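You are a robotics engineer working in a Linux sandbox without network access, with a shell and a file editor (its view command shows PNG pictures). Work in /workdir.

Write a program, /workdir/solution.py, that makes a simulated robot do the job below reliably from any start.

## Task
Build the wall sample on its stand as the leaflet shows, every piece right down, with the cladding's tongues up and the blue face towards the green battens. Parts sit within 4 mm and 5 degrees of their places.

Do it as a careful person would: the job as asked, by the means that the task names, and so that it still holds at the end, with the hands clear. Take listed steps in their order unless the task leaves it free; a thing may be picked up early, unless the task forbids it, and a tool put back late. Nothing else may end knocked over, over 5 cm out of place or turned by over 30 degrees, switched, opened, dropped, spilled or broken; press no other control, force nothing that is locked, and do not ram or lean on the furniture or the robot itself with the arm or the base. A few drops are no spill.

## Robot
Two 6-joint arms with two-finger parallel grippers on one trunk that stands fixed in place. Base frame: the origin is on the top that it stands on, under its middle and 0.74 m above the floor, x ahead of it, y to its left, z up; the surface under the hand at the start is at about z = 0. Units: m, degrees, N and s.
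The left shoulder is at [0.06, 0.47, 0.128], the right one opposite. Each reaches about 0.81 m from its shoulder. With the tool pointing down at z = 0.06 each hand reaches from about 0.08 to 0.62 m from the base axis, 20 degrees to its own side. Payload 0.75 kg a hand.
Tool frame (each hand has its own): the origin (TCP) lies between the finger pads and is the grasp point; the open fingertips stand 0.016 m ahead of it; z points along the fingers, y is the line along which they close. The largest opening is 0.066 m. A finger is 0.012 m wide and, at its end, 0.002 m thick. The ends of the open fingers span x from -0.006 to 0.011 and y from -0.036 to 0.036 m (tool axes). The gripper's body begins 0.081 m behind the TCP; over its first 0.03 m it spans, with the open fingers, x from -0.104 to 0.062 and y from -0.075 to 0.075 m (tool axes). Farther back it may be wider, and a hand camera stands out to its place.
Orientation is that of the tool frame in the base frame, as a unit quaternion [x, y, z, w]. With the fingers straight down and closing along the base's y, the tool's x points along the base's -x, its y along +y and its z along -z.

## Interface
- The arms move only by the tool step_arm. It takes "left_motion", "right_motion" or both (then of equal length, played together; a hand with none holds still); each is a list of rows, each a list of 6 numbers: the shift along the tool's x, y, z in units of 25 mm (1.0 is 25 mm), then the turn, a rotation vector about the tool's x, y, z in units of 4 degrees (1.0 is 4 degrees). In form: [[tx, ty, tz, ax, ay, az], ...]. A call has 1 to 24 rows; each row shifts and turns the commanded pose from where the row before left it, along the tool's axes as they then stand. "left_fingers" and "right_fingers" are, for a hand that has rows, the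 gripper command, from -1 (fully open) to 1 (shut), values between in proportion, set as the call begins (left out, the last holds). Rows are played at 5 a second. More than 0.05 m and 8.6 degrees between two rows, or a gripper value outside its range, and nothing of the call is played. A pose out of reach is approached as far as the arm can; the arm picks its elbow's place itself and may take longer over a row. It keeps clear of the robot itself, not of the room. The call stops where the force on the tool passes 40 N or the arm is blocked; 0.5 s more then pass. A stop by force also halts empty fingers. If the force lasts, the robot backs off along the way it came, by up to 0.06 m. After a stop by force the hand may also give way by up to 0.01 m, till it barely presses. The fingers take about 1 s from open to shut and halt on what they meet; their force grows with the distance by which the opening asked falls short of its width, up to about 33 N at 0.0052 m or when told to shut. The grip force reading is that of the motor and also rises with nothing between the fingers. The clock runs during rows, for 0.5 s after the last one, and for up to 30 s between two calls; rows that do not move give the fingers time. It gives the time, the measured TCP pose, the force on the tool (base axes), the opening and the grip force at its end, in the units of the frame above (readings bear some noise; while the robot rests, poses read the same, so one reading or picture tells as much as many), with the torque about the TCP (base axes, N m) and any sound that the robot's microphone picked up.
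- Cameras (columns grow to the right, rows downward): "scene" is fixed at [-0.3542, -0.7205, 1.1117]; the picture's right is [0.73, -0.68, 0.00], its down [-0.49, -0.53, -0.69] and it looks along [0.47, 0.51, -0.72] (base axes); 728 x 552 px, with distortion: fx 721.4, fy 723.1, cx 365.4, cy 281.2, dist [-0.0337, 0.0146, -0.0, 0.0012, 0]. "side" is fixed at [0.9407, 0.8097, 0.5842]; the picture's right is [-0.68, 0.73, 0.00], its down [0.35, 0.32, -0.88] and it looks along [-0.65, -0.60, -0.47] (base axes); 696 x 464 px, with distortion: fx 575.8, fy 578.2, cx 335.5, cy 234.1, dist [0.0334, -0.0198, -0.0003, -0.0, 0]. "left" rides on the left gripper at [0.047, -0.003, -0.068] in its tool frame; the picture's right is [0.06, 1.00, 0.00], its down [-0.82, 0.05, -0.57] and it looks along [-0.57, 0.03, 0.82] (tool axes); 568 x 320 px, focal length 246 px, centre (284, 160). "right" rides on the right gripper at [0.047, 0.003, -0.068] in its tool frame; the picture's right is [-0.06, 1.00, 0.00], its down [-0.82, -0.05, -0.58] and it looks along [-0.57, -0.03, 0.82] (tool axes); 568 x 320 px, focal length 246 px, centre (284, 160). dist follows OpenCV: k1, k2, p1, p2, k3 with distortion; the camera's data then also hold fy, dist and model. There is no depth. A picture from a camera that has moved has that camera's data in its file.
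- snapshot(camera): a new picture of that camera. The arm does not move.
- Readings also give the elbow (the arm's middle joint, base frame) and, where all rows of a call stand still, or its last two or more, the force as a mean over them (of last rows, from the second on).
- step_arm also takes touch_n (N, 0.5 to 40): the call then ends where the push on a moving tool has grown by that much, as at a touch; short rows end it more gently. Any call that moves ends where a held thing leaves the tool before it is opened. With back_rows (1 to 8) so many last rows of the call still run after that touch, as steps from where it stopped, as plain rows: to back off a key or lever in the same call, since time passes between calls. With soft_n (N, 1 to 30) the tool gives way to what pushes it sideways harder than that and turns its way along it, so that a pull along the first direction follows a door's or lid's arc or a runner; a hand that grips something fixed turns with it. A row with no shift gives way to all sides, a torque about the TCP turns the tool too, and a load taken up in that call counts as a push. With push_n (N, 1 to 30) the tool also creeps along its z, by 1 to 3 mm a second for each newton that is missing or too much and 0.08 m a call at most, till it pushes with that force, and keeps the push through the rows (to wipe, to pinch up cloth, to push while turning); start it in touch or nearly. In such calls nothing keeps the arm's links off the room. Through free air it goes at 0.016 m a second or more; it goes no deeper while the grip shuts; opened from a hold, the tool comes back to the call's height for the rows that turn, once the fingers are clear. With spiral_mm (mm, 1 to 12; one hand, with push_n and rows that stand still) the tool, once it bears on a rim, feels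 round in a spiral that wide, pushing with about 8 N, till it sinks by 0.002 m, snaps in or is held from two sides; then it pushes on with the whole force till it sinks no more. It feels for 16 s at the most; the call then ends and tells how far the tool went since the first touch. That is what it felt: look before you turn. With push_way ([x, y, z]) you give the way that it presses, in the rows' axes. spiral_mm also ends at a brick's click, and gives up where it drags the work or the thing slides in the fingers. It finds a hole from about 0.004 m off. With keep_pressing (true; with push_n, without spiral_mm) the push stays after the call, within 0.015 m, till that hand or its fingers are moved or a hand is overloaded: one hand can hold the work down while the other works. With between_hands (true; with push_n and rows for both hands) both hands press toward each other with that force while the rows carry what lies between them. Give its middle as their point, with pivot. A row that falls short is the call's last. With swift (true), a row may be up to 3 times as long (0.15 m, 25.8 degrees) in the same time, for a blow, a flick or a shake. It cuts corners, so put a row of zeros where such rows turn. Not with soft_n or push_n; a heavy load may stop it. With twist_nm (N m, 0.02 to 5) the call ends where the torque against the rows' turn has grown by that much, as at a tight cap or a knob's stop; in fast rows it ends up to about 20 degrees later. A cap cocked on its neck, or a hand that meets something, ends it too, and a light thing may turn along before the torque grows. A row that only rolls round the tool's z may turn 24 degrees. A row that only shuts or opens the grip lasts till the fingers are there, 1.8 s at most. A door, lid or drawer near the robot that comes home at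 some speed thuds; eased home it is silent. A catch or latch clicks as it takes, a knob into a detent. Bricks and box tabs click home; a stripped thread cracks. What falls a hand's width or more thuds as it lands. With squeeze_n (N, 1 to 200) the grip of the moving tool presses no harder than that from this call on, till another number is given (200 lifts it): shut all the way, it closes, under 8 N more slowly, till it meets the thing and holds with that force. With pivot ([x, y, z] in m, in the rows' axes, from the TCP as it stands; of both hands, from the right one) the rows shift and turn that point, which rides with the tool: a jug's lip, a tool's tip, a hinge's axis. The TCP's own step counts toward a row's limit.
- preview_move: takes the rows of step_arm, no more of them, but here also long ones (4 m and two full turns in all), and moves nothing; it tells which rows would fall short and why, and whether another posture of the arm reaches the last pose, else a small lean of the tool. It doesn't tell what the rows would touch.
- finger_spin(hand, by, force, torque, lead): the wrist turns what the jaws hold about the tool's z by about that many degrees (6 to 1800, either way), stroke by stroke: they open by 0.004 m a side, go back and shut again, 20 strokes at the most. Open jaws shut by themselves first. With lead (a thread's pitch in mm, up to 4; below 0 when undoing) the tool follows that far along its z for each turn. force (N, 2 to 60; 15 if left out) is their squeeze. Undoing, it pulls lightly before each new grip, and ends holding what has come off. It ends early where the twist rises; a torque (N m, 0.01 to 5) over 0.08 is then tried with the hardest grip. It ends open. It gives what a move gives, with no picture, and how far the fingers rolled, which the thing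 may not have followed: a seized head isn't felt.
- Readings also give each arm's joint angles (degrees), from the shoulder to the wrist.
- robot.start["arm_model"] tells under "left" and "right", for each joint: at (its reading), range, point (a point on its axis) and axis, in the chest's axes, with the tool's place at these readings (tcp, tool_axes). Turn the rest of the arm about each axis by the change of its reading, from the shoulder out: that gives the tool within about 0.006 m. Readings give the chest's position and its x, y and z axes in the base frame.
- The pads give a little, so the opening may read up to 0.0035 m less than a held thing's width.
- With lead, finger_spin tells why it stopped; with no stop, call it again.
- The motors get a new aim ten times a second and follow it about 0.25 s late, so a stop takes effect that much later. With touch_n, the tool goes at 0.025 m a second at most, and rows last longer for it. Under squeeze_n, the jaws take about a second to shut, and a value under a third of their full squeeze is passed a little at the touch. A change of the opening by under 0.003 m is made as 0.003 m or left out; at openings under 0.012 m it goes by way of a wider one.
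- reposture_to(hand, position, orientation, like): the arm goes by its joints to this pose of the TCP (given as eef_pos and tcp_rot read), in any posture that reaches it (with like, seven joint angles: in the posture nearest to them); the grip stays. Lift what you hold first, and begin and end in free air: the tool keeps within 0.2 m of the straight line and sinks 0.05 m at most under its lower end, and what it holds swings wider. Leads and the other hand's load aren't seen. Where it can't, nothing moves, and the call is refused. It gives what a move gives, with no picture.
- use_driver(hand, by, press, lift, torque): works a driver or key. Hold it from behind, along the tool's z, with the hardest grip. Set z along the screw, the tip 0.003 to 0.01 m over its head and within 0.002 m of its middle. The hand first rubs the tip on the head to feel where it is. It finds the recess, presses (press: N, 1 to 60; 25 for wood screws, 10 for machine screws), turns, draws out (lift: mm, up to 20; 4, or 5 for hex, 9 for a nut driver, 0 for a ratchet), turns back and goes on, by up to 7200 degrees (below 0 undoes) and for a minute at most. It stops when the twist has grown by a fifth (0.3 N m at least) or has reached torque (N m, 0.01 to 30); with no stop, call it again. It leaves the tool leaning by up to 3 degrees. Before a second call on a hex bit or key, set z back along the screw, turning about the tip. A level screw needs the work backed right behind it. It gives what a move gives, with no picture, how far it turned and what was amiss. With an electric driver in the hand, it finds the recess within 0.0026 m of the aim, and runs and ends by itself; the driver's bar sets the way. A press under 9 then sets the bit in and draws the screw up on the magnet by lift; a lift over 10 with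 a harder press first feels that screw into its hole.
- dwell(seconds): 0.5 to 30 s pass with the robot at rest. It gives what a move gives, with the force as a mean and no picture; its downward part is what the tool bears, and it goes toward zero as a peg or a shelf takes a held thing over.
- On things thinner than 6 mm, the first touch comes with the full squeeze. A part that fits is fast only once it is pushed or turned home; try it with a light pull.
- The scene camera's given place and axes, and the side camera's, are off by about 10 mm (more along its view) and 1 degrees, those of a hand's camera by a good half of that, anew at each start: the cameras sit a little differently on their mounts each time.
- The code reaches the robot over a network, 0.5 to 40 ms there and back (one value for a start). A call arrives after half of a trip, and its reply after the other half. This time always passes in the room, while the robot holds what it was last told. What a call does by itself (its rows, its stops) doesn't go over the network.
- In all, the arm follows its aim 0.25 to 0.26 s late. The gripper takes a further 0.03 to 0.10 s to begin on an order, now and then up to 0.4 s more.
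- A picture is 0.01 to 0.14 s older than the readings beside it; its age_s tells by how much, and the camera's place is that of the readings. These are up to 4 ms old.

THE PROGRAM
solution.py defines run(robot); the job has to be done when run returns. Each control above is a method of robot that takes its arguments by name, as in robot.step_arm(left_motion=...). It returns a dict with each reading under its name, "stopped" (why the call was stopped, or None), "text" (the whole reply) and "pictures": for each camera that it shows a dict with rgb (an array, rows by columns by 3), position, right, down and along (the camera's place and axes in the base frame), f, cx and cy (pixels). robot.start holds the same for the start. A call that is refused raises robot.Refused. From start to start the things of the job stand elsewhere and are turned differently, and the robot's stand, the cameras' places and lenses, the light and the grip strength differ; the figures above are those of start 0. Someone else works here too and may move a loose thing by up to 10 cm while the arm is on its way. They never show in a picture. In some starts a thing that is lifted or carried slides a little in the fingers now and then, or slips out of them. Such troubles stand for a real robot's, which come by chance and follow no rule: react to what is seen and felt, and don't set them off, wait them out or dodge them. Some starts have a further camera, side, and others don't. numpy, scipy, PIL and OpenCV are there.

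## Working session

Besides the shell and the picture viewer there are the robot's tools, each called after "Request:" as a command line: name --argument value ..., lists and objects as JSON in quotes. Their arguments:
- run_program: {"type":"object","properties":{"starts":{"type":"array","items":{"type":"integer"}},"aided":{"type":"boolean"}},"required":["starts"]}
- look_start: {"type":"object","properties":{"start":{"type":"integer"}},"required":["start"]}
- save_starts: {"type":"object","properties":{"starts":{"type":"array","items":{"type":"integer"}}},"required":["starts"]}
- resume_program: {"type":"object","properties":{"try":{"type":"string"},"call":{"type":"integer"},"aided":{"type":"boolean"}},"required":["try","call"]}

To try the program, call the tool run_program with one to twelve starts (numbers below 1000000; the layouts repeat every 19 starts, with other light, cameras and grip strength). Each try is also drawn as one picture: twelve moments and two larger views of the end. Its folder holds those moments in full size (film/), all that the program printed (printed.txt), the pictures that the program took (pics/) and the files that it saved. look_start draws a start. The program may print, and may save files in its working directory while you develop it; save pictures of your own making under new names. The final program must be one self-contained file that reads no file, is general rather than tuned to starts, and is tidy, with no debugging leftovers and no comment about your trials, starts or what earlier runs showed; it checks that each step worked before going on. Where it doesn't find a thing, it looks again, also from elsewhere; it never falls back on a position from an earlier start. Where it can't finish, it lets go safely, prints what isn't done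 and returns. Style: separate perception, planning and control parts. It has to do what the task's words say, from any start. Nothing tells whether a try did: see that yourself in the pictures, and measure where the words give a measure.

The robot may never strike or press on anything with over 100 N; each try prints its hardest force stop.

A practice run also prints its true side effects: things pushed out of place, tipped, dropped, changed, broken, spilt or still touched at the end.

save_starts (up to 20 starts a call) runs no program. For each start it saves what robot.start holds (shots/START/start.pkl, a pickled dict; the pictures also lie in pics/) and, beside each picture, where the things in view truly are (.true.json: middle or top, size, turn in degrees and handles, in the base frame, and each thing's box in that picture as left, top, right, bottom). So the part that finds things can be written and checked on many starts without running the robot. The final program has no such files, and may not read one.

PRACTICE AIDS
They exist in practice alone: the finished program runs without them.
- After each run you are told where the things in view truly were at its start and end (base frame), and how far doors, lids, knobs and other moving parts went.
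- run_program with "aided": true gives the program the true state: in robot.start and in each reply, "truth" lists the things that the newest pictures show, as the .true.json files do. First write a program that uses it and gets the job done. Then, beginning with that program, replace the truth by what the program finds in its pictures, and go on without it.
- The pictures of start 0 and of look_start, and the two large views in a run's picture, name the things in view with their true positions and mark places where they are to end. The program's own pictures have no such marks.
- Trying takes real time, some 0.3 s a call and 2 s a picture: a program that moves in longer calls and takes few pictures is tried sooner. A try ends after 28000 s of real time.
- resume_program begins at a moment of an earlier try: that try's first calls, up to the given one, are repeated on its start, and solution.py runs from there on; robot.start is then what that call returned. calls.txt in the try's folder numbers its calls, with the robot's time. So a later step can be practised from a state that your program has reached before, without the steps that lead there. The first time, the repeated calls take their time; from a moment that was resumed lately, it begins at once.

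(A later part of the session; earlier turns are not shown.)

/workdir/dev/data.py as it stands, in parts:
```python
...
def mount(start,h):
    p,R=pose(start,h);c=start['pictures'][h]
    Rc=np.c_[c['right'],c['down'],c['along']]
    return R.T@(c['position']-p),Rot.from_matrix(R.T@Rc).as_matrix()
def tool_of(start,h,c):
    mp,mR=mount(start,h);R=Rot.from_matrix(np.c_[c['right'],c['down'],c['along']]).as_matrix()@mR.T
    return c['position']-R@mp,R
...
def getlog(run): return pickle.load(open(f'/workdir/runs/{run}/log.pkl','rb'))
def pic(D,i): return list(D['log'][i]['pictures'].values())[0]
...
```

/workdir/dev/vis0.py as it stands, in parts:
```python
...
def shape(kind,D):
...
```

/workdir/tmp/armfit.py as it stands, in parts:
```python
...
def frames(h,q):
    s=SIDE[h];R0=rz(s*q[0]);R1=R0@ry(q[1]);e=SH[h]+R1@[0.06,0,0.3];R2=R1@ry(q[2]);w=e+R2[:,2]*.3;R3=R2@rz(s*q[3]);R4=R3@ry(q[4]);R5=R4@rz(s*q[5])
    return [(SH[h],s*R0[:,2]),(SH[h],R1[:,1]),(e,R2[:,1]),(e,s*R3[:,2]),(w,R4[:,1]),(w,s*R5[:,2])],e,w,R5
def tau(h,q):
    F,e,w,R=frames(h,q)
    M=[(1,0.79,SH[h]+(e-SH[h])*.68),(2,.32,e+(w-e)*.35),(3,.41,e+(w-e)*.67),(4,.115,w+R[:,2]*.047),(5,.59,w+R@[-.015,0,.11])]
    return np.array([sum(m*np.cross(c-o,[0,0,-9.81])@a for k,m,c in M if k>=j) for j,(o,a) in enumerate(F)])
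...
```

View /workdir/tmp/a.png

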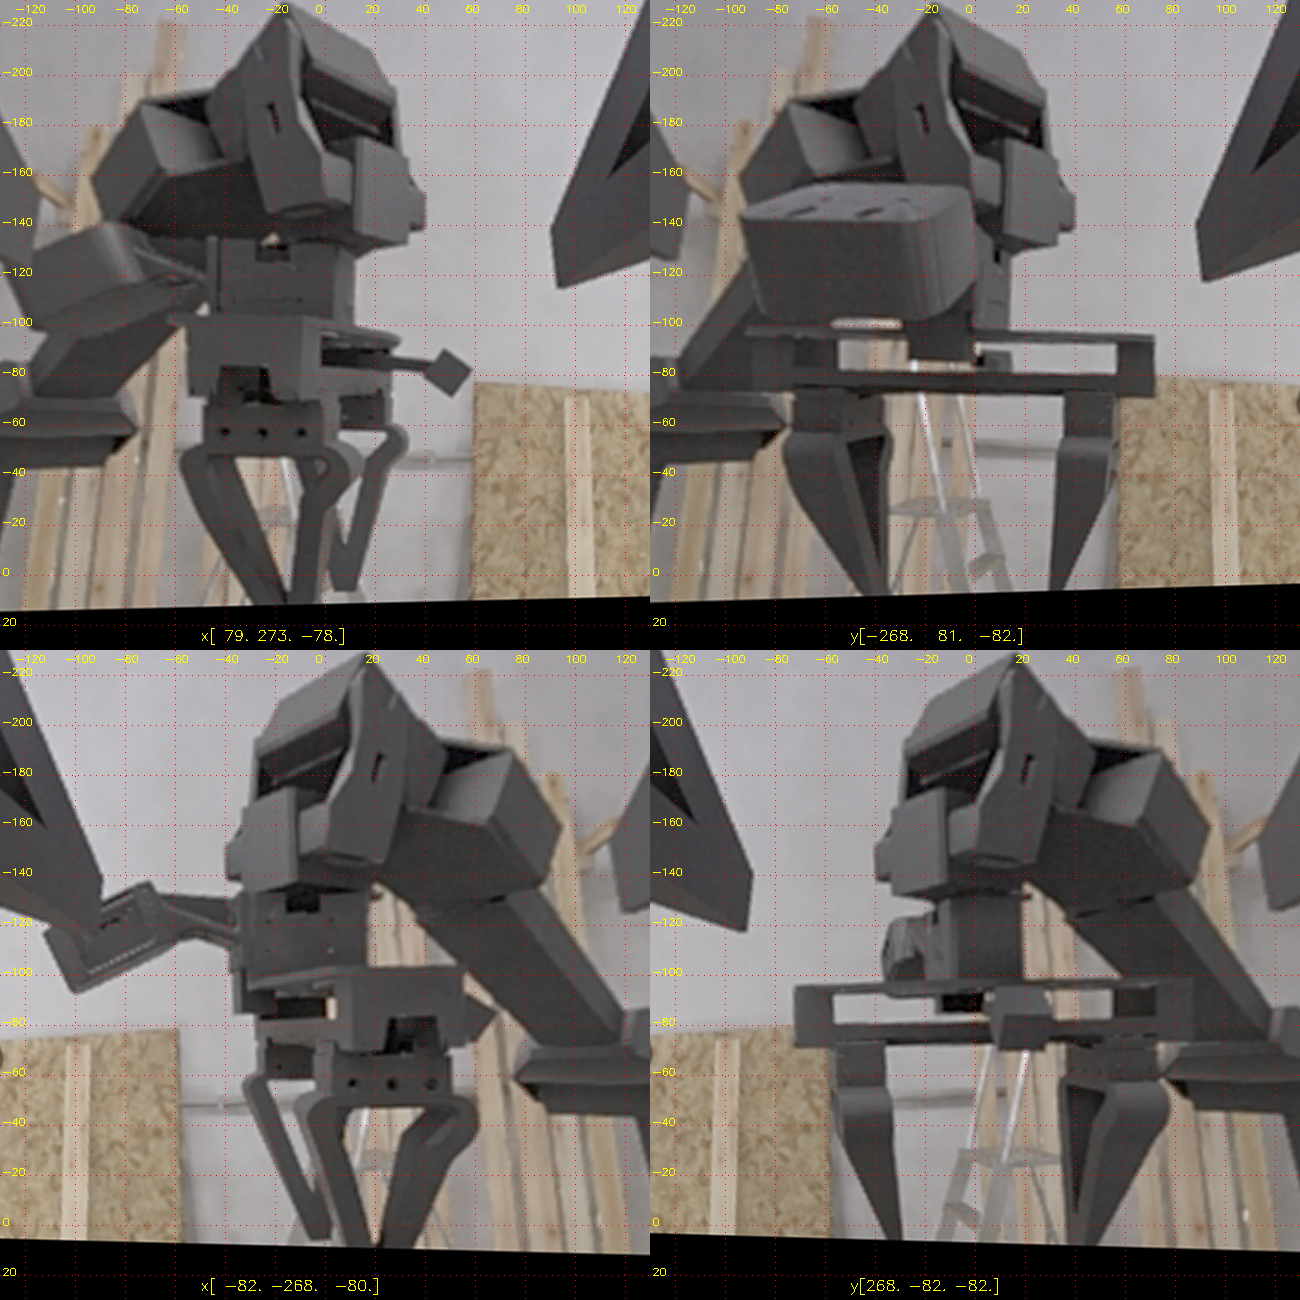

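```bash
cd /workdir
cat > tmp/armfit2.py <<'E'
import sys;sys.path[:0]=['dev','tmp']
exec(open('tmp/armfit.py').read().split('for run,TB,C in runs')[0])
for run,TB,C in runs:
    D=getlog(run)
    for h in ('left','right'):
        mp,mR=mount(D['start'],h);V=[];qp=None
        for i in range(len(D['log'])):
            if h in D['log'][i]['pictures']:
                q=ik(h,*tool_of(D["start"],h,pic(D,i)))
                if q is not None and i in C and qp is not None and np.abs(q-qp).max()>.02: V.append((q,tau(h,q),np.sign(q-qp),*C[i],i))
                qp=q
        if len(V)<10: continue
        for mode in (0,1):
            def res(x):
                r=[]
                for q,t,s,p,R,i in V:
                    pp,RR=fk(h,q+np.radians(x[:6]+x[12:18]*t+(mode>0)*x[18:24]*s))
                    pc=pp+RR@(mp+x[6:9]/1e3);Rc=RR@Rot.from_rotvec(np.radians(x[9:12])).as_matrix()@mR
                    r+=[(pc-p)*1e3,np.degrees(Rot.from_matrix(Rc@R.T).as_rotvec())*4]
                return np.r_[np.ravel(r),x[:6]/3,x[6:9]/6,x[9:12]/.7,x[12:18]/1,x[18:]/2]
            s=least_squares(res,np.zeros(24),loss='soft_l1');x=s.x;r=s.fun[:-24].reshape(-1,6)
            print(run,h,mode,len(V),'med mm',1.48*np.median(np.abs(r[:,:3]),0),'deg',1.48*np.median(np.abs(r[:,3:]),0)/4,'flex',x[12:18],'dir',x[18:])
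        print(np.linalg.norm(r[:,:3],axis=1).round(1))
E
python3 tmp/armfit2.py
```

```text
005_start8 left 0 22 med mm [1.73 1.48 0.53] deg [0.11 0.14 0.08] flex [-0.   -0.    0.17  0.4  -0.22 -0.03] dir [0. 0. 0. 0. 0. 0.]
005_start8 left 1 22 med mm [1.46 1.18 0.44] deg [0.11 0.12 0.08] flex [ 0.    0.    0.17  0.39 -0.22 -0.02] dir [-0.08 -0.01  0.03  0.    0.   -0.06]
[1.  1.3 1.9 1.6 1.6 2.7 2.3 0.6 0.2 0.5 1.1 1.5 1.9 2.9 0.3 2.2 1.5 2.3 1.3 1.7 1.8 1.2]
005_start8 right 0 25 med mm [1.27 2.14 1.62] deg [0.11 0.12 0.08] flex [-0.   -0.    0.49  0.95 -0.29 -0.07] dir [0. 0. 0. 0. 0. 0.]
005_start8 right 1 25 med mm [1.35 1.92 1.49] deg [0.1  0.15 0.09] flex [ 0.   -0.    0.5   1.16 -0.34 -0.07] dir [ 0.01 -0.03 -0.01  0.07 -0.02 -0.02]
[ 3.5  4.7 10.1  2.9  1.4  1.5  2.1  2.2  0.9  0.8  1.6  1.1  0.8  1.1  1.2  3.1  2.   5.5  5.1  1.7  1.4  3.4  3.4  1.7  4.2]
005_start13 left 0 23 med mm [0.51 0.56 0.51] deg [0.09 0.04 0.07] flex [-0.   -0.04  0.15 -0.31  0.22  0.09] dir [0. 0. 0. 0. 0. 0.]
005_start13 left 1 23 med mm [0.5  0.57 0.5 ] deg [0.09 0.04 0.06] flex [-0.   -0.04  0.16 -0.19  0.2   0.09] dir [-0.    0.   -0.01  0.02 -0.   -0.01]
[0.4 0.6 0.9 0.4 0.4 0.7 0.2 0.9 0.7 1.4 0.5 0.3 0.8 2.8 1.2 1.6 1.5 1.7 0.1 0.9 0.3 0.5 0.9]
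```

```bash
cd /workdir; cat > tmp/armfit3.py <<'E'
import sys;sys.path[:0]=['dev','tmp']
exec(open('tmp/armfit.py').read().split('for run,TB,C in runs')[0])
for run,TB,C in runs:
    D=getlog(run)
    for h in ('left','right'):
        mp,mR=mount(D['start'],h);V=[];qp=None
        for i in range(len(D['log'])):
            if h in D['log'][i]['pictures']:
                q=ik(h,*tool_of(D["start"],h,pic(D,i)))
                if q is not None and i in C and qp is not None and np.abs(q-qp).max()>.02: V.append((q,tau(h,q),np.sign(q-qp),*C[i],i))
                qp=q
        if len(V)<10: continue
        for mode in ('','base','tilt','links','gain','base tilt links gain'):
            def res(x):
                r=[]
                for q,t,s,p,R,i in V:
                    qq=q+np.radians(x[:6]+x[12:18]*t)+('gain' in mode)*x[26:32]/100*(q-[0,0,1.5,0,1.5,0])
                    pp,RR=fk(h,qq);F,e,w,_=frames(h,qq)
                    pp=pp+('base' in mode)*x[18:21]/1e3+('links' in mode)*((e-SH[h])*x[23]+(w-e)*x[24])/300
                    T=Rot.from_rotvec(np.radians([x[21],x[22],0])*('tilt' in mode)).as_matrix();pp=SH[h]+T@(pp-SH[h]);RR=T@RR
                    pc=pp+RR@(mp+x[6:9]/1e3);Rc=RR@Rot.from_rotvec(np.radians(x[9:12])).as_matrix()@mR
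                    r+=[(pc-p)*1e3,np.degrees(Rot.from_matrix(Rc@R.T).as_rotvec())*4]
                return np.r_[np.ravel(r),x[:6]/3,x[6:9]/6,x[9:12]/.7,x[12:18]/1,x[18:]/4]
            s=least_squares(res,np.zeros(32),loss='soft_l1');x=s.x;r=s.fun[:-32].reshape(-1,6)
            print(run,h,mode,'cost %.0f'%s.cost,'mm',1.48*np.median(np.abs(r[:,:3]),0),'deg',1.48*np.median(np.abs(r[:,3:]),0)/4,x[18:][np.abs(x[18:])>1e-4])
        print(x[:18])
print(D['start']['arm_model']['right'])
E
python3 tmp/armfit3.py
```

```text
005_start8 left  cost 33 mm [1.73 1.48 0.53] deg [0.11 0.14 0.08] []
005_start8 left base cost 9 mm [0.34 0.28 0.2 ] deg [0.06 0.08 0.05] [-1.15 -3.34 -0.11]
005_start8 left tilt cost 20 mm [0.88 0.9  0.56] deg [0.07 0.1  0.11] [0.79 0.37]
005_start8 left links cost 21 mm [0.66 1.15 0.26] deg [0.07 0.09 0.04] [2.43 1.25]
005_start8 left gain cost 20 mm [0.58 0.59 0.39] deg [0.12 0.13 0.11] [-1.06 -0.17  0.78 -0.6   1.11 -0.09]
005_start8 left base tilt links gain cost 6 mm [0.32 0.31 0.22] deg [0.06 0.07 0.04] [-1.94 -2.66  0.24  0.31  0.34 -0.19  0.08 -0.14  0.34  0.09 -0.11  0.26 -0.06]
[ 1.37 -0.06 -0.08 -4.12 -0.49  1.81 -3.57 -1.95 -5.29  0.18 -0.38 -0.06 -0.   -0.04 -0.06 -0.02  0.14 -0.01]
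005_start8 right  cost 81 mm [1.27 2.14 1.62] deg [0.11 0.12 0.08] []
005_start8 right base cost 20 mm [0.5  0.28 0.57] deg [0.1  0.07 0.09] [-8.33 -1.14  0.04]
005_start8 right tilt cost 78 mm [0.99 2.22 1.42] deg [0.13 0.14 0.1 ] [ 0.25 -0.44]
005_start8 right links cost 59 mm [1.32 1.3  0.61] deg [0.16 0.13 0.07] [-1.88 -3.43]
005_start8 right gain cost 69 mm [1.38 1.27 1.15] deg [0.13 0.07 0.17] [ 0.97 -4.24 -1.42 -1.27 -1.9   0.  ]
005_start8 right base tilt links gain cost 16 mm [0.39 0.23 0.47] deg [0.08 0.08 0.03] [-9.13 -0.82  0.64  0.07  0.28 -0.68  0.23 -0.11 -0.37  0.04 -0.21 -0.4  -0.02]
[-0.66 -0.37 -0.5   1.8  -2.25 -1.    5.18 -4.68  0.96  0.17  0.22 -0.01 -0.    0.04  0.08  0.05 -0.15 -0.02]
005_start13 left  cost 13 mm [0.51 0.56 0.51] deg [0.09 0.04 0.07] []
005_start13 left base cost 8 mm [0.39 0.17 0.51] deg [0.06 0.04 0.06] [ 2.45 -1.01 -0.49]
005_start13 left tilt cost 11 mm [0.47 0.46 0.54] deg [0.07 0.06 0.05] [0.22 0.15]
005_start13 left links cost 13 mm [0.5  0.6  0.33] deg [0.09 0.04 0.07] [ 0.4  -0.63]
005_start13 left gain cost 11 mm [0.5  0.41 0.34] deg [0.07 0.05 0.13] [-0.31  0.22 -0.33  0.17  0.01  0.  ]
005_start13 left base tilt links gain cost 5 mm [0.18 0.19 0.14] deg [0.04 0.05 0.02] [ 3.63 -0.68 -0.08  0.13 -0.15 -0.54 -0.29  0.06  0.17 -0.01  0.18  0.15  0.  ]
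[-0.13  0.24 -0.54  0.22  1.26  2.07  5.86 -1.85 -1.7  -0.46  0.79 -0.08  0.   -0.02  0.11 -0.   -0.14 -0.01]
{'at': [0.05, -3.74, 0.0, 91.17, -0.09, 93.81, -0.2], 'range': [[-175.0, 175.0], [-104.0, 70.0], [0.0, 0.0], [2.0, 178.0], [-175.0, 175.0], [-105.0, 126.0], [-175.0, 175.0]], 'point': [[0.06, -0.47, -0.048], [0.06, -0.47, 0.0], [0.06, -0.47, 0.0], [0.0999, -0.47, 0.3033], [0.2997, -0.4698, 0.3122], [0.3996, -0.4697, 0.3167], [0.3973, -0.4699, 0.212]], 'axis': [[0.0, 0.0, 1.0], [-0.0008, 1.0, 0.0], [0.0, 0.0, 0.0], [-0.0008, 1.0, 0.0], [0.999, 0.0008, 0.0448], [-0.0008, 1.0, -0.0016], [-0.0217, -0.0016, -0.9998]], 'slides': [False, False, False, False, False, False, False], 'tcp': [0.3953, -0.47, 0.117], 'tool_axes': [[-0.9998, -0.0034, 0.021], [-0.0035, 1.0, -0.0015], [-0.0209, -0.0016, -0.9998]]}
```

```bash
cd /workdir
mkdir -p src; cat > src/10_geometry.py <<'E'
"""Builds the wall sample on its stand, using both arms and their hand cameras.

The file has five parts:
  models      poses, boxes, the shapes of the things and the arms' kinematics
  perception  finds the things by colour, then tracks their edges and calibrates the arms on them
  planning    grasps, regrasps on the table, viewpoints and collision-free routes
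  control     moves the soft joints to where they are wanted
  job         the leaflet's steps, each one checked before the next
Lengths are in metres and angles in radians; tables of dimensions are in millimetres and degrees.
"""
from dataclasses import dataclass, replace

import cv2
import numpy as np
from scipy.ndimage import maximum_filter
from scipy.sparse.csgraph import dijkstra
from scipy.spatial.transform import Rotation

MM = 1e-3
DEG = np.pi / 180
X, Y, Z = 0, 1, 2


# ======================================================================================
# Models
# ======================================================================================

def shift(offset):
    """Poses that only translate; like turn(), it takes whole arrays."""
    offset = np.asarray(offset, float)
    pose = np.tile(np.eye(4), offset.shape[:-1] + (1, 1))
    pose[..., :3, 3] = offset
    return pose


def turn(axis, angle):
    angle = np.asarray(angle, float)
    i, j = (axis + 1) % 3, (axis + 2) % 3
    pose = np.tile(np.eye(4), angle.shape + (1, 1))
    pose[..., i, i] = pose[..., j, j] = np.cos(angle)
    pose[..., j, i] = np.sin(angle)
    pose[..., i, j] = -np.sin(angle)
    return pose


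def raised(height):
    return shift(np.multiply.outer(height, [0, 0, 1]))


def inverse(pose):
    result = np.zeros_like(pose)
    result[..., :3, :3] = pose[..., :3, :3].swapaxes(-1, -2)
    result[..., :3, 3:] = -result[..., :3, :3] @ pose[..., :3, 3:]
    result[..., 3, 3] = 1
    return result


def transform(pose, points):
    return points @ pose[..., :3, :3].swapaxes(-1, -2) + pose[..., None, :3, 3]


def pose_of(vector):
    """The pose of six numbers: a translation, then a rotation vector."""
    pose = shift(vector[:3])
    pose[:3, :3] = cv2.Rodrigues(np.array(vector[3:], float))[0]
    return pose


def vector_of(pose):
    return np.r_[pose[:3, 3], Rotation.from_matrix(pose[:3, :3]).as_rotvec()]


def adjoint(pose):
    """Turns a small motion in the axes of pose into a twist about the base origin."""
    rotation = pose[:3, :3]
    return np.block([[rotation, np.cross(pose[:3, 3], rotation.T).T], [np.zeros((3, 3)), rotation]])


def norm(vectors):
    return np.linalg.norm(vectors, axis=-1)


def spread(mm, degrees):
    """Standard deviations of a pose, along and about its three axes."""
    return np.r_[np.broadcast_to(mm, 3) * MM, np.broadcast_to(degrees, 3) * DEG]


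CORNERS = np.array([[x, y, z] for x in (-1, 1) for y in (-1, 1) for z in (-1, 1)])


@dataclass
class Boxes:
    """Oriented boxes: poses (..., n, 4, 4) of their middles and half sizes (n, 3)."""
    poses: np.ndarray
    halves: np.ndarray

    @staticmethod
    def of(*limits):
        """From rows of (x0, x1, y0, y1, z0, z1) in millimetres."""
        limits = np.reshape(limits, (-1, 3, 2)) * MM
        return Boxes(shift(limits.mean(2)), np.abs(limits[..., 1] - limits[..., 0]) / 2)

    @staticmethod
    def join(groups):
        return Boxes(np.concatenate([g.poses for g in groups], -3), np.concatenate([g.halves for g in groups]))

    def __getitem__(self, which):
        return Boxes(self.poses[..., which, :, :], self.halves[which])

    def at(self, pose):
        return Boxes(pose[..., None, :, :] @ self.poses, self.halves)

    def grown(self, margin):
        return Boxes(self.poses, self.halves + margin)

    def corners(self):
        return transform(self.poses, CORNERS * self.halves[:, None])

    def bottom(self):
        depth = (np.abs(self.poses[..., 2, :3]) * self.halves).sum(-1)
        return (self.poses[..., 2, 3] - depth).min(-1)

    def top(self):
        return self.corners()[..., 2].max((-1, -2))

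    def edges(self):
        pairs = [(a, b) for a in range(8) for b in range(a) if bin(a ^ b).count("1") == 1]
        return self.corners()[:, pairs].reshape(-1, 2, 3)

    def distance(self, points):
        """Signed distance of each point from the nearest box, taken along that box's axes."""
        local = transform(inverse(self.poses), points)
        return (np.abs(local) - self.halves[:, None]).max(2).min(0)

    def hide(self, eye, points):
        """Which points the boxes hide from the eye."""
        to_local = inverse(self.poses)
        start = transform(to_local, points)
        ray = transform(to_local, eye[None]) - start
        ray[np.abs(ray) < 1e-9] = 1e-9
        middle, reach = -start / ray, self.halves[:, None] / np.abs(ray)
        enter, leave = (middle - reach).max(2), (middle + reach).min(2)
        return ((leave > np.maximum(enter, 0)) & (enter < 1)).any(0)

    def gap(self, others, enough=0.06):
        """Least separation from the other boxes (negative in overlap), for each leading index."""
        mine = self.poses.reshape(-1, len(self.halves), 4, 4)
        local = transform(inverse(others.poses), mine[..., :3, 3].reshape(-1, 3))
        rough = norm(np.maximum(np.abs(local) - others.halves[:, None], 0)).reshape(len(local), len(mine), -1)
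        other, case, box = np.nonzero(rough < norm(self.halves) + enough)
        gaps = separation(inverse(others.poses)[other] @ mine[case, box], others.halves[other], self.halves[box])
        least = np.full(len(mine), enough)
        np.minimum.at(least, case, gaps)
        return least.reshape(self.poses.shape[:-3])


def separation(poses, half_a, half_b):
    """Separating-axis distance between boxes at the origin and boxes at poses."""
    rotation, offset = poses[:, :3, :3], poses[:, :3, 3]
    size = np.abs(rotation)
    face_a = np.abs(offset) - half_a - (size * half_b[:, None]).sum(2)
    face_b = np.abs((rotation * offset[..., None]).sum(1)) - half_b - (size * half_a[..., None]).sum(1)
    i, j = [1, 2, 0], [2, 0, 1]
    across = (np.abs(offset[:, j, None] * rotation[:, i] - offset[:, i, None] * rotation[:, j])
              - half_a[:, i, None] * size[:, j] - half_a[:, j, None] * size[:, i]
              - half_b[:, None, i] * size[:, :, j] - half_b[:, None, j] * size[:, :, i])
    across = (across - 1e-6) / np.sqrt(np.maximum(1 - size ** 2, 1e-12))
    return np.maximum(np.maximum(face_a, face_b).max(1), across.max((1, 2)))


# ---- The arms ------------------------------------------------------------------------

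HANDS = ("left", "right")
ELBOW = np.array([0.06, 0, 0.3])
FOREARM, WRIST_TO_TCP = 0.3, 0.2
FULL_OPENING = 0.066
JOINT_RANGE = np.array([[-61, 74.5], [-85, 66], [24, 165], [-150, 150], [15, 121], [-166, 166]]) * DEG

ARM_FOOT = Boxes.of((-100, 100, -100, 100, -128, -104), (-210, -60, -60, 60, -128, -70), (-70, 70, -70, 70, -104, 35))
UPPER_ARM = Boxes.of((-28, 28, -45, 45, 40, 270), (-28, 90, -45, 45, 270, 330))
LOWER_ARM = Boxes.of((-32, 32, -38, 38, -25, 262))
PALM = Boxes.of((-25, 25, -75, 75, -100, -72), (25, 62, -11, 11, -92, -69), (-110, -25, -27, 27, -138, -88),
                (-35, 35, -35, 35, -230, -100))
FINGER = ((-7, 9, 4, 6, 16), (-14, 14, 11, -10, 6), (-22, 22, 19, -32, -10), (-29, 29, 26, -72, -32))
MAST = Boxes.of((-55, 48, -48, 48, 0, 90), (-120, 25, -30, 30, 90, 330), (-260, -25, -90, 90, 330, 900))


def finger_boxes(opening):
    half = opening / 2 / MM
    return Boxes.of(*[(x0, x1, side * half, side * (half + thick), z0, z1)
                      for x0, x1, thick, z0, z1 in FINGER for side in (-1, 1)])


def hand_boxes(opening):
    return Boxes.join([finger_boxes(opening), PALM])


def link_frames(shoulder, q):
    """Frames after each joint, the last one moved on to the TCP, for joint angles (..., 6)."""
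    waist = shift(shoulder) @ turn(Z, q[..., 0])
    upper = waist @ turn(Y, q[..., 1])
    elbow = upper @ shift(ELBOW) @ turn(Y, q[..., 2])
    lower = elbow @ turn(Z, q[..., 3])
    wrist = lower @ raised(FOREARM) @ turn(Y, q[..., 4])
    return waist, upper, elbow, lower, wrist, wrist @ turn(Z, q[..., 5]) @ raised(WRIST_TO_TCP)


def joint_angles(shoulder, tool):
    """Inverse kinematics, elbow up; a pose out of reach gives an elbow outside JOINT_RANGE."""
    wrist = tool[..., :3, 3] - WRIST_TO_TCP * tool[..., :3, 2] - shoulder
    upper, crook = norm(ELBOW), np.arctan2(ELBOW[0], ELBOW[2])
    bend = np.arccos(np.clip((norm(wrist) ** 2 - upper ** 2 - FOREARM ** 2) / (2 * upper * FOREARM), -1, 1))
    lean = (np.arctan2(norm(wrist[..., :2]), wrist[..., 2])
            - np.arctan2(FOREARM * np.sin(bend), upper + FOREARM * np.cos(bend)))
    waist = np.arctan2(wrist[..., 1], wrist[..., 0])
    rest = turn(Y, -lean - bend) @ turn(Z, -waist) @ tool
    return np.stack([waist, lean - crook, bend + crook, np.arctan2(rest[..., 1, 2], rest[..., 0, 2]),
                     np.arccos(np.clip(rest[..., 2, 2], -1, 1)), np.arctan2(rest[..., 2, 1], -rest[..., 2, 0])], -1)


def mirrored(hand, q):
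    """The posture of this hand that mirrors a posture of the right one."""
    return q * [-1, 1, 1, -1, 1, -1] if hand == "left" else q


def read_pose(reply, hand):
    pose = shift(reply[f"{hand}_eef_pos"])
    pose[:3, :3] = Rotation.from_quat(reply[f"{hand}_tcp_rot"]).as_matrix()
    return pose


def camera_pose(picture):
    pose = shift(picture["position"])
    pose[:3, :3] = Rotation.from_matrix(np.c_[picture["right"], picture["down"], picture["along"]]).as_matrix()
    return pose


E
cat > tmp/survey_design.py <<'E'
exec(open('src/10_geometry.py').read())
import pickle
np.set_printoptions(suppress=True,linewidth=200,precision=2)
st=pickle.load(open('shots/0/start.pkl','rb'))
for s in (0,3,11,14): 
    a=pickle.load(open(f'shots/{s}/start.pkl','rb'));print([np.array(a['arm_model'][h]['point'][1])+a['chest position'] for h in HANDS],a['pictures']['left'].keys(),a['pictures']['left']['right'],a['pictures']['left']['position'])
M=inverse(read_pose(st,'right'))@camera_pose(st['pictures']['right']);S=np.array([.06,-.47,.128])
rng=np.random.default_rng(1);N=60000
q=rng.uniform([-45,-45,40,-50,45,-100],[73,25,110,50,120,100],(N,6)).round()*DEG
F=link_frames(S,q);T=F[-1];low=hand_boxes(.066).at(T).bottom();C=T@M
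ok=(low>.315)&(low<.42)&(C[:,2,2]<-.6)&(T[:,1,3]<0.0)&(T[:,0,3]>0.0)&(norm(T[:,:2,3]-S[:2])>.17)&(norm(T[:,:2,3])>.2);q,T,C=q[ok][:2500],T[ok][:2500],C[ok][:2500];print(ok.sum())
gx,gy=np.meshgrid(np.arange(-.02,.66,.04),np.arange(-.68,.2,.04));G=np.c_[gx.ravel(),gy.ravel(),gx.ravel()*0+.03];G=G[(norm(G[:,:2]-S[:2])>.13)&(norm(G[:,:2])>.08)]
fb=hand_boxes(.066)[:8]
def vis(c,P):
    x=transform(inverse(c),P);u=x[:,:2]/x[:,2:]*245.5
    return (x[:,2]>.05)&(np.abs(u[:,0])<270)&(np.abs(u[:,1])<148)&~fb.hide(M[:3,3],transform(M,x))
V=np.array([vis(c,G) for c in C]);d=C[:,None,:3,3]-G;dist=norm(d);d/=dist[...,None];W=V*np.clip(.5/dist,0,1)**2*(d[...,2]>.5)
cen=np.array([[x,y,.04] for x in(.17,.25,.35) for y in(-.1,.03,.16)]);cv_=np.array([vis(c,cen).mean() for c in C])*np.clip(.55/norm(C[:,:3,3]-[.25,.03,0]),0,1)**2
def J(q):
    f=link_frames(S,q);c=f[-1]@M;A=np.linalg.inv(adjoint(c))
    return np.c_[A@np.array([adjoint(t)[:,3+a] for t,a in zip(f,(2,1,1,2,1,2))]).T*2.5*DEG,np.diag(spread(5,.7)),A[:,[0,1,5]]*.02]/spread(1,.15)[:,None]
Js=np.array([J(x) for x in q]);I=np.einsum('nki,nkj->nij',Js,Js)*(cv_**2+.03)[:,None,None]
def score(sel):
    w=W[sel];n=w.sum(0);m=(w[...,None]*d[sel]).sum(0)/(n[:,None]+1e-6);div=np.sqrt(np.maximum(1-(m*m).sum(1),0))*(n>0)
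    return 60*np.mean(np.log(.3+np.minimum(n,4)))+150*np.mean(np.minimum(div,.42))+.35*np.linalg.slogdet(np.eye(15)+I[sel].sum(0))[1]
sel=[]
for it in range(12+24):
    if len(sel)==12: sel.pop(0)
    sel.append(max(range(len(q)),key=lambda i:score(sel+[i])))
sel.sort(key=lambda i:q[i,0]);print(score(sel));print((q[sel]/DEG).round().astype(int).tolist());print(C[sel,:3,3],cv_[sel]);n=(W[sel]>0).sum(0);print(np.bincount(n),G[n<3][:,:2].tolist())
E
python3 tmp/survey_design.py
```

```text
[array([0.06, 0.47, 0.13]), array([ 0.06, -0.47,  0.13])] dict_keys(['position', 'right', 'down', 'along', 'f', 'cx', 'cy', 'age_s', 'rgb']) [-0.06  1.    0.01] [0.22 0.32 0.41]
[array([0.06, 0.47, 0.13]), array([ 0.06, -0.47,  0.13])] dict_keys(['position', 'right', 'down', 'along', 'f', 'cx', 'cy', 'age_s', 'rgb']) [-0.06  1.    0.02] [0.28 0.13 0.29]
[array([0.06, 0.47, 0.13]), array([ 0.06, -0.47,  0.13])] dict_keys(['position', 'right', 'down', 'along', 'f', 'cx', 'cy', 'age_s', 'rgb']) [-0.05  1.    0.02] [0.29 0.09 0.29]
[array([0.06, 0.47, 0.13]), array([ 0.06, -0.47,  0.13])] dict_keys(['position', 'right', 'down', 'along', 'f', 'cx', 'cy', 'age_s', 'rgb']) [-0.06  1.    0.02] [0.27 0.15 0.3 ]
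4057
156.81672662028663
[[-38, 7, 54, -4, 113, -98], [-19, -42, 105, -26, 104, -98], [-16, 2, 64, -2, 118, -83], [3, 11, 54, 19, 113, -92], [11, 13, 56, 48, 116, 92], [28, -3, 73, -14, 117, 82], [40, 14, 45, -7, 114, -87], [40, 1, 61, -7, 117, 89], [67, -44, 109, 35, 93, 68], [67, 19, 45, -24, 94, -100], [68, 1, 66, 7, 102, 71], [71, -37, 88, 28, 101, 59]]
[[ 0.32 -0.74  0.44]
 [ 0.15 -0.6   0.43]
 [ 0.36 -0.61  0.42]
 [ 0.45 -0.45  0.4 ]
 [ 0.4  -0.28  0.45]
 [ 0.33 -0.31  0.4 ]
 [ 0.4  -0.26  0.43]
 [ 0.3  -0.23  0.43]
 [ 0.   -0.31  0.43]
 [ 0.33 -0.08  0.43]
 [ 0.14 -0.12  0.42]
 [ 0.01 -0.32  0.49]] [0.   0.   0.17 0.62 0.52 0.   0.89 0.   0.83 0.78 0.89 0.71]
[ 0  2 25 76 85 71 55 21 15] [[-0.02, -0.68], [0.02, -0.68], [0.14, -0.68], [0.18000000000000002, -0.68], [0.22, -0.68], [-0.02, -0.64], [0.02, -0.64], [0.14, -0.64], [-0.02, -0.6], [0.02, -0.6], [0.62, -0.5599999999999999], [0.58, -0.5199999999999999], [0.62, -0.5199999999999999], [0.58, -0.47999999999999987], [0.62, -0.47999999999999987], [0.62, -0.43999999999999984], [-0.02, -0.35999999999999976], [-0.02, -0.31999999999999973], [0.02, -0.31999999999999973], [0.09999999999999999, -0.2799999999999997], [0.14, -0.2799999999999997], [-0.02, -0.07999999999999952], [0.02, 0.20000000000000073], [0.5, 0.20000000000000073], [0.54, 0.20000000000000073], [0.58, 0.20000000000000073], [0.62, 0.20000000000000073]]
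```

```bash
cd /workdir; python3 - <<'E'
s=open('tmp/survey_design.py').read()
s=s.replace("&(norm(T[:,:2,3])>.2)","&(norm(T[:,:2,3])>.2)&(T[:,1,3]>-.66)&(T[:,0,3]<.46)").replace("[:2500]","[:4000]").replace("N=60000","N=100000")
s=s.replace("60*np.mean(np.log(.3+np.minimum(n,4)))+150*np.mean(np.minimum(div,.42))","np.average(-400/(1+np.minimum(n,5))-900*(.42-np.minimum(div,.42))**2,weights=wt)")
s=s.replace("def score","wt=np.where((G[:,1]<-.56)&(G[:,0]<.12)|(G[:,1]>.02)|(G[:,0]>.58),.25,1.)\ndef score").replace("12+24","14+28").replace("len(sel)==12","len(sel)==14")
s=s.replace("for s in (0,3,11,14): ","for s in ():")
open('tmp/survey_design.py','w').write(s)
E
python3 tmp/survey_design.py
```

```text
5362
-52.27850797142594
[[-35, -39, 96, -22, 105, -98], [-32, 0, 66, 41, 120, 99], [-23, 1, 52, -13, 118, -99], [-15, -11, 78, -1, 117, -81], [9, 8, 55, 14, 112, -84], [28, -3, 73, -14, 117, 82], [45, 19, 41, 14, 119, -83], [51, 20, 44, 39, 96, 93], [52, -10, 77, 3, 118, 88], [58, -25, 94, -16, 108, -48], [66, -18, 88, -18, 111, 90], [68, -38, 88, 24, 105, 65], [70, 2, 59, 3, 98, 99], [71, -21, 72, 26, 105, 90]]
[[ 0.12 -0.62  0.46]
 [ 0.38 -0.54  0.47]
 [ 0.33 -0.66  0.49]
 [ 0.3  -0.58  0.42]
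 [ 0.43 -0.43  0.41]
 [ 0.33 -0.31  0.4 ]
 [ 0.36 -0.19  0.4 ]
 [ 0.25 -0.04  0.45]
 [ 0.19 -0.22  0.42]
 [ 0.21 -0.35  0.41]
 [ 0.16 -0.24  0.4 ]
 [ 0.02 -0.33  0.49]
 [ 0.14 -0.09  0.45]
 [ 0.04 -0.23  0.53]] [0.   0.   0.05 0.18 0.49 0.   0.89 0.78 0.11 0.95 0.   0.72 0.67 0.77]
[ 0  0  4 15 49 92 63 74 36 15  2] [[-0.02, -0.68], [-0.02, -0.6], [0.18000000000000002, -0.3999999999999998], [0.62, 0.20000000000000073]]
```

```bash
cd /workdir; df -h . | tail -1; ls runs/009_start8 runs/009_start8/pics; head -5 runs/009_start8/calls.txt; python3 - <<'E'
import pickle,cv2,glob,numpy as np
D=pickle.load(open('runs/009_start8/log.pkl','rb'))
a=D['pics'][0][1]['pictures']['right'];f=sorted(glob.glob('runs/009_start8/pics/*right.png'))
for g in f: print(g,np.abs(cv2.imread(g)[...,::-1].astype(int)-a['rgb']).max())
print({k:v for k,v in a.items() if k!='rgb'}); print(D['pics'][0][1].keys(), D['pics'][0][0].keys())
print(D['pics'][0][1]['truth'][:2])
for h,qc,qm,j in D['tri'][24:]: print(np.degrees(qm-qc).round(2))
E
```

```text
/dev/vda        252G  1.7G   80G   2% /
runs/009_start8:
calls.txt
film
film.png
log.pkl
pics
printed.txt
solution.py

runs/009_start8/pics:
000_left.json
000_left.png
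000_right.json
000_right.png
000_scene.json
000_scene.png
000_side.json
000_side.png
075_right.json
075_right.png
079_right.json
079_right.png
083_right.json
083_right.png
087_right.json
087_right.png
088_scene.json
088_scene.png
089_side.json
089_side.png
1 1.4 s step_arm
2 5.3 s step_arm
3 7.2 s step_arm
4 8.1 s step_arm
5 9.1 s step_arm
runs/009_start8/pics/000_right.png 232
runs/009_start8/pics/075_right.png 0
runs/009_start8/pics/079_right.png 210
runs/009_start8/pics/083_right.png 151
runs/009_start8/pics/087_right.png 207
{'position': array([ 0.328 , -0.1237,  0.4207]), 'right': array([-1.e+00, -0.e+00,  5.e-04]), 'down': array([ 5.000e-04, -2.518e-01,  9.677e-01]), 'along': array([0.    , 0.9677, 0.2518]), 'f': 245.5, 'cx': 284.0, 'cy': 160.0, 'age_s': 0.12}
dict_keys(['stopped', 'text', 'taken', 'truth', 'pictures']) dict_keys(['stopped', 'text', 't', 'left_eef_pos', 'left_tcp_rot', 'left_force', 'left_mean force', 'left_wrist_torque', 'left_gripper_width', 'left_grip_force', 'left_joint angles', 'left_elbow', 'right_eef_pos', 'right_tcp_rot', 'right_force', 'right_mean force', 'right_wrist_torque', 'right_gripper_width', 'right_grip_force', 'right_joint angles', 'right_elbow', "left joints allow a turn about the tool's z of", 'chest position', 'chest axes', 'truth', 'pictures'])
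[{'name': 'sample stand', 'centre': [0.32, 0.017, 0.079], 'size': [0.23, 0.2, 0.158], 'yaw': 82.0, 'tilt': 0, 'foot_top_z': [0.0, 0.158]}, {'name': 'plasterboard piece', 'centre': [0.285, 0.27, 0.066], 'size': [0.012, 0.152, 0.12], 'yaw': -90.0, 'tilt': 0, 'foot_top_z': [0.006, 0.126]}]
[-0.96 -0.58  1.27  0.63 -0.16 -0.98]
[-0.74  0.79 -0.2   1.1   0.62 -0.36]
[-0.7   0.51  0.35  1.16  0.03 -0.54]
[-0.66  0.63  0.32  1.35  0.21 -0.82]
[-0.67  0.63  0.1   1.34  0.42 -0.53]
[-0.82  0.46  0.47  1.37  0.02 -0.62]
[-0.78  0.55  0.27  1.48  0.28 -0.68]
[-0.78  0.72  0.13  1.58  0.29 -0.71]
[-1.2   0.33  0.53  1.18 -0.12 -1.13]
[-0.98 -0.17  1.05  0.96 -0.17 -0.75]
[-0.93 -0.33  1.06  0.79 -0.03 -1.08]
[-1.14 -0.39  1.1   1.31 -0.14 -1.09]
[-1.03 -0.61  1.29  1.07 -0.33 -0.83]
[-1.04 -0.41  1.06  1.18 -0.04 -0.85]
[-0.93 -0.45  1.14  0.91 -0.07 -0.8 ]
[-1.01 -0.43  1.19  0.83 -0.17 -0.75]
[-0.98 -0.31  1.06  0.78 -0.08 -0.9 ]
[-0.85 -0.46  1.31  0.56 -0.27 -0.66]
[-1.12 -0.54  1.35  1.04 -0.34 -1.04]
[-1.08 -0.49  1.27  0.97 -0.3  -0.98]
[-0.51  0.37  0.76  1.21 -0.43 -0.46]
[-0.76  0.62  0.43  1.5  -0.02 -0.57]
[-0.82 -0.5   1.43  0.91 -0.21 -0.74]
[-0.73 -0.36  1.03  0.48 -0.21 -0.64]
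```

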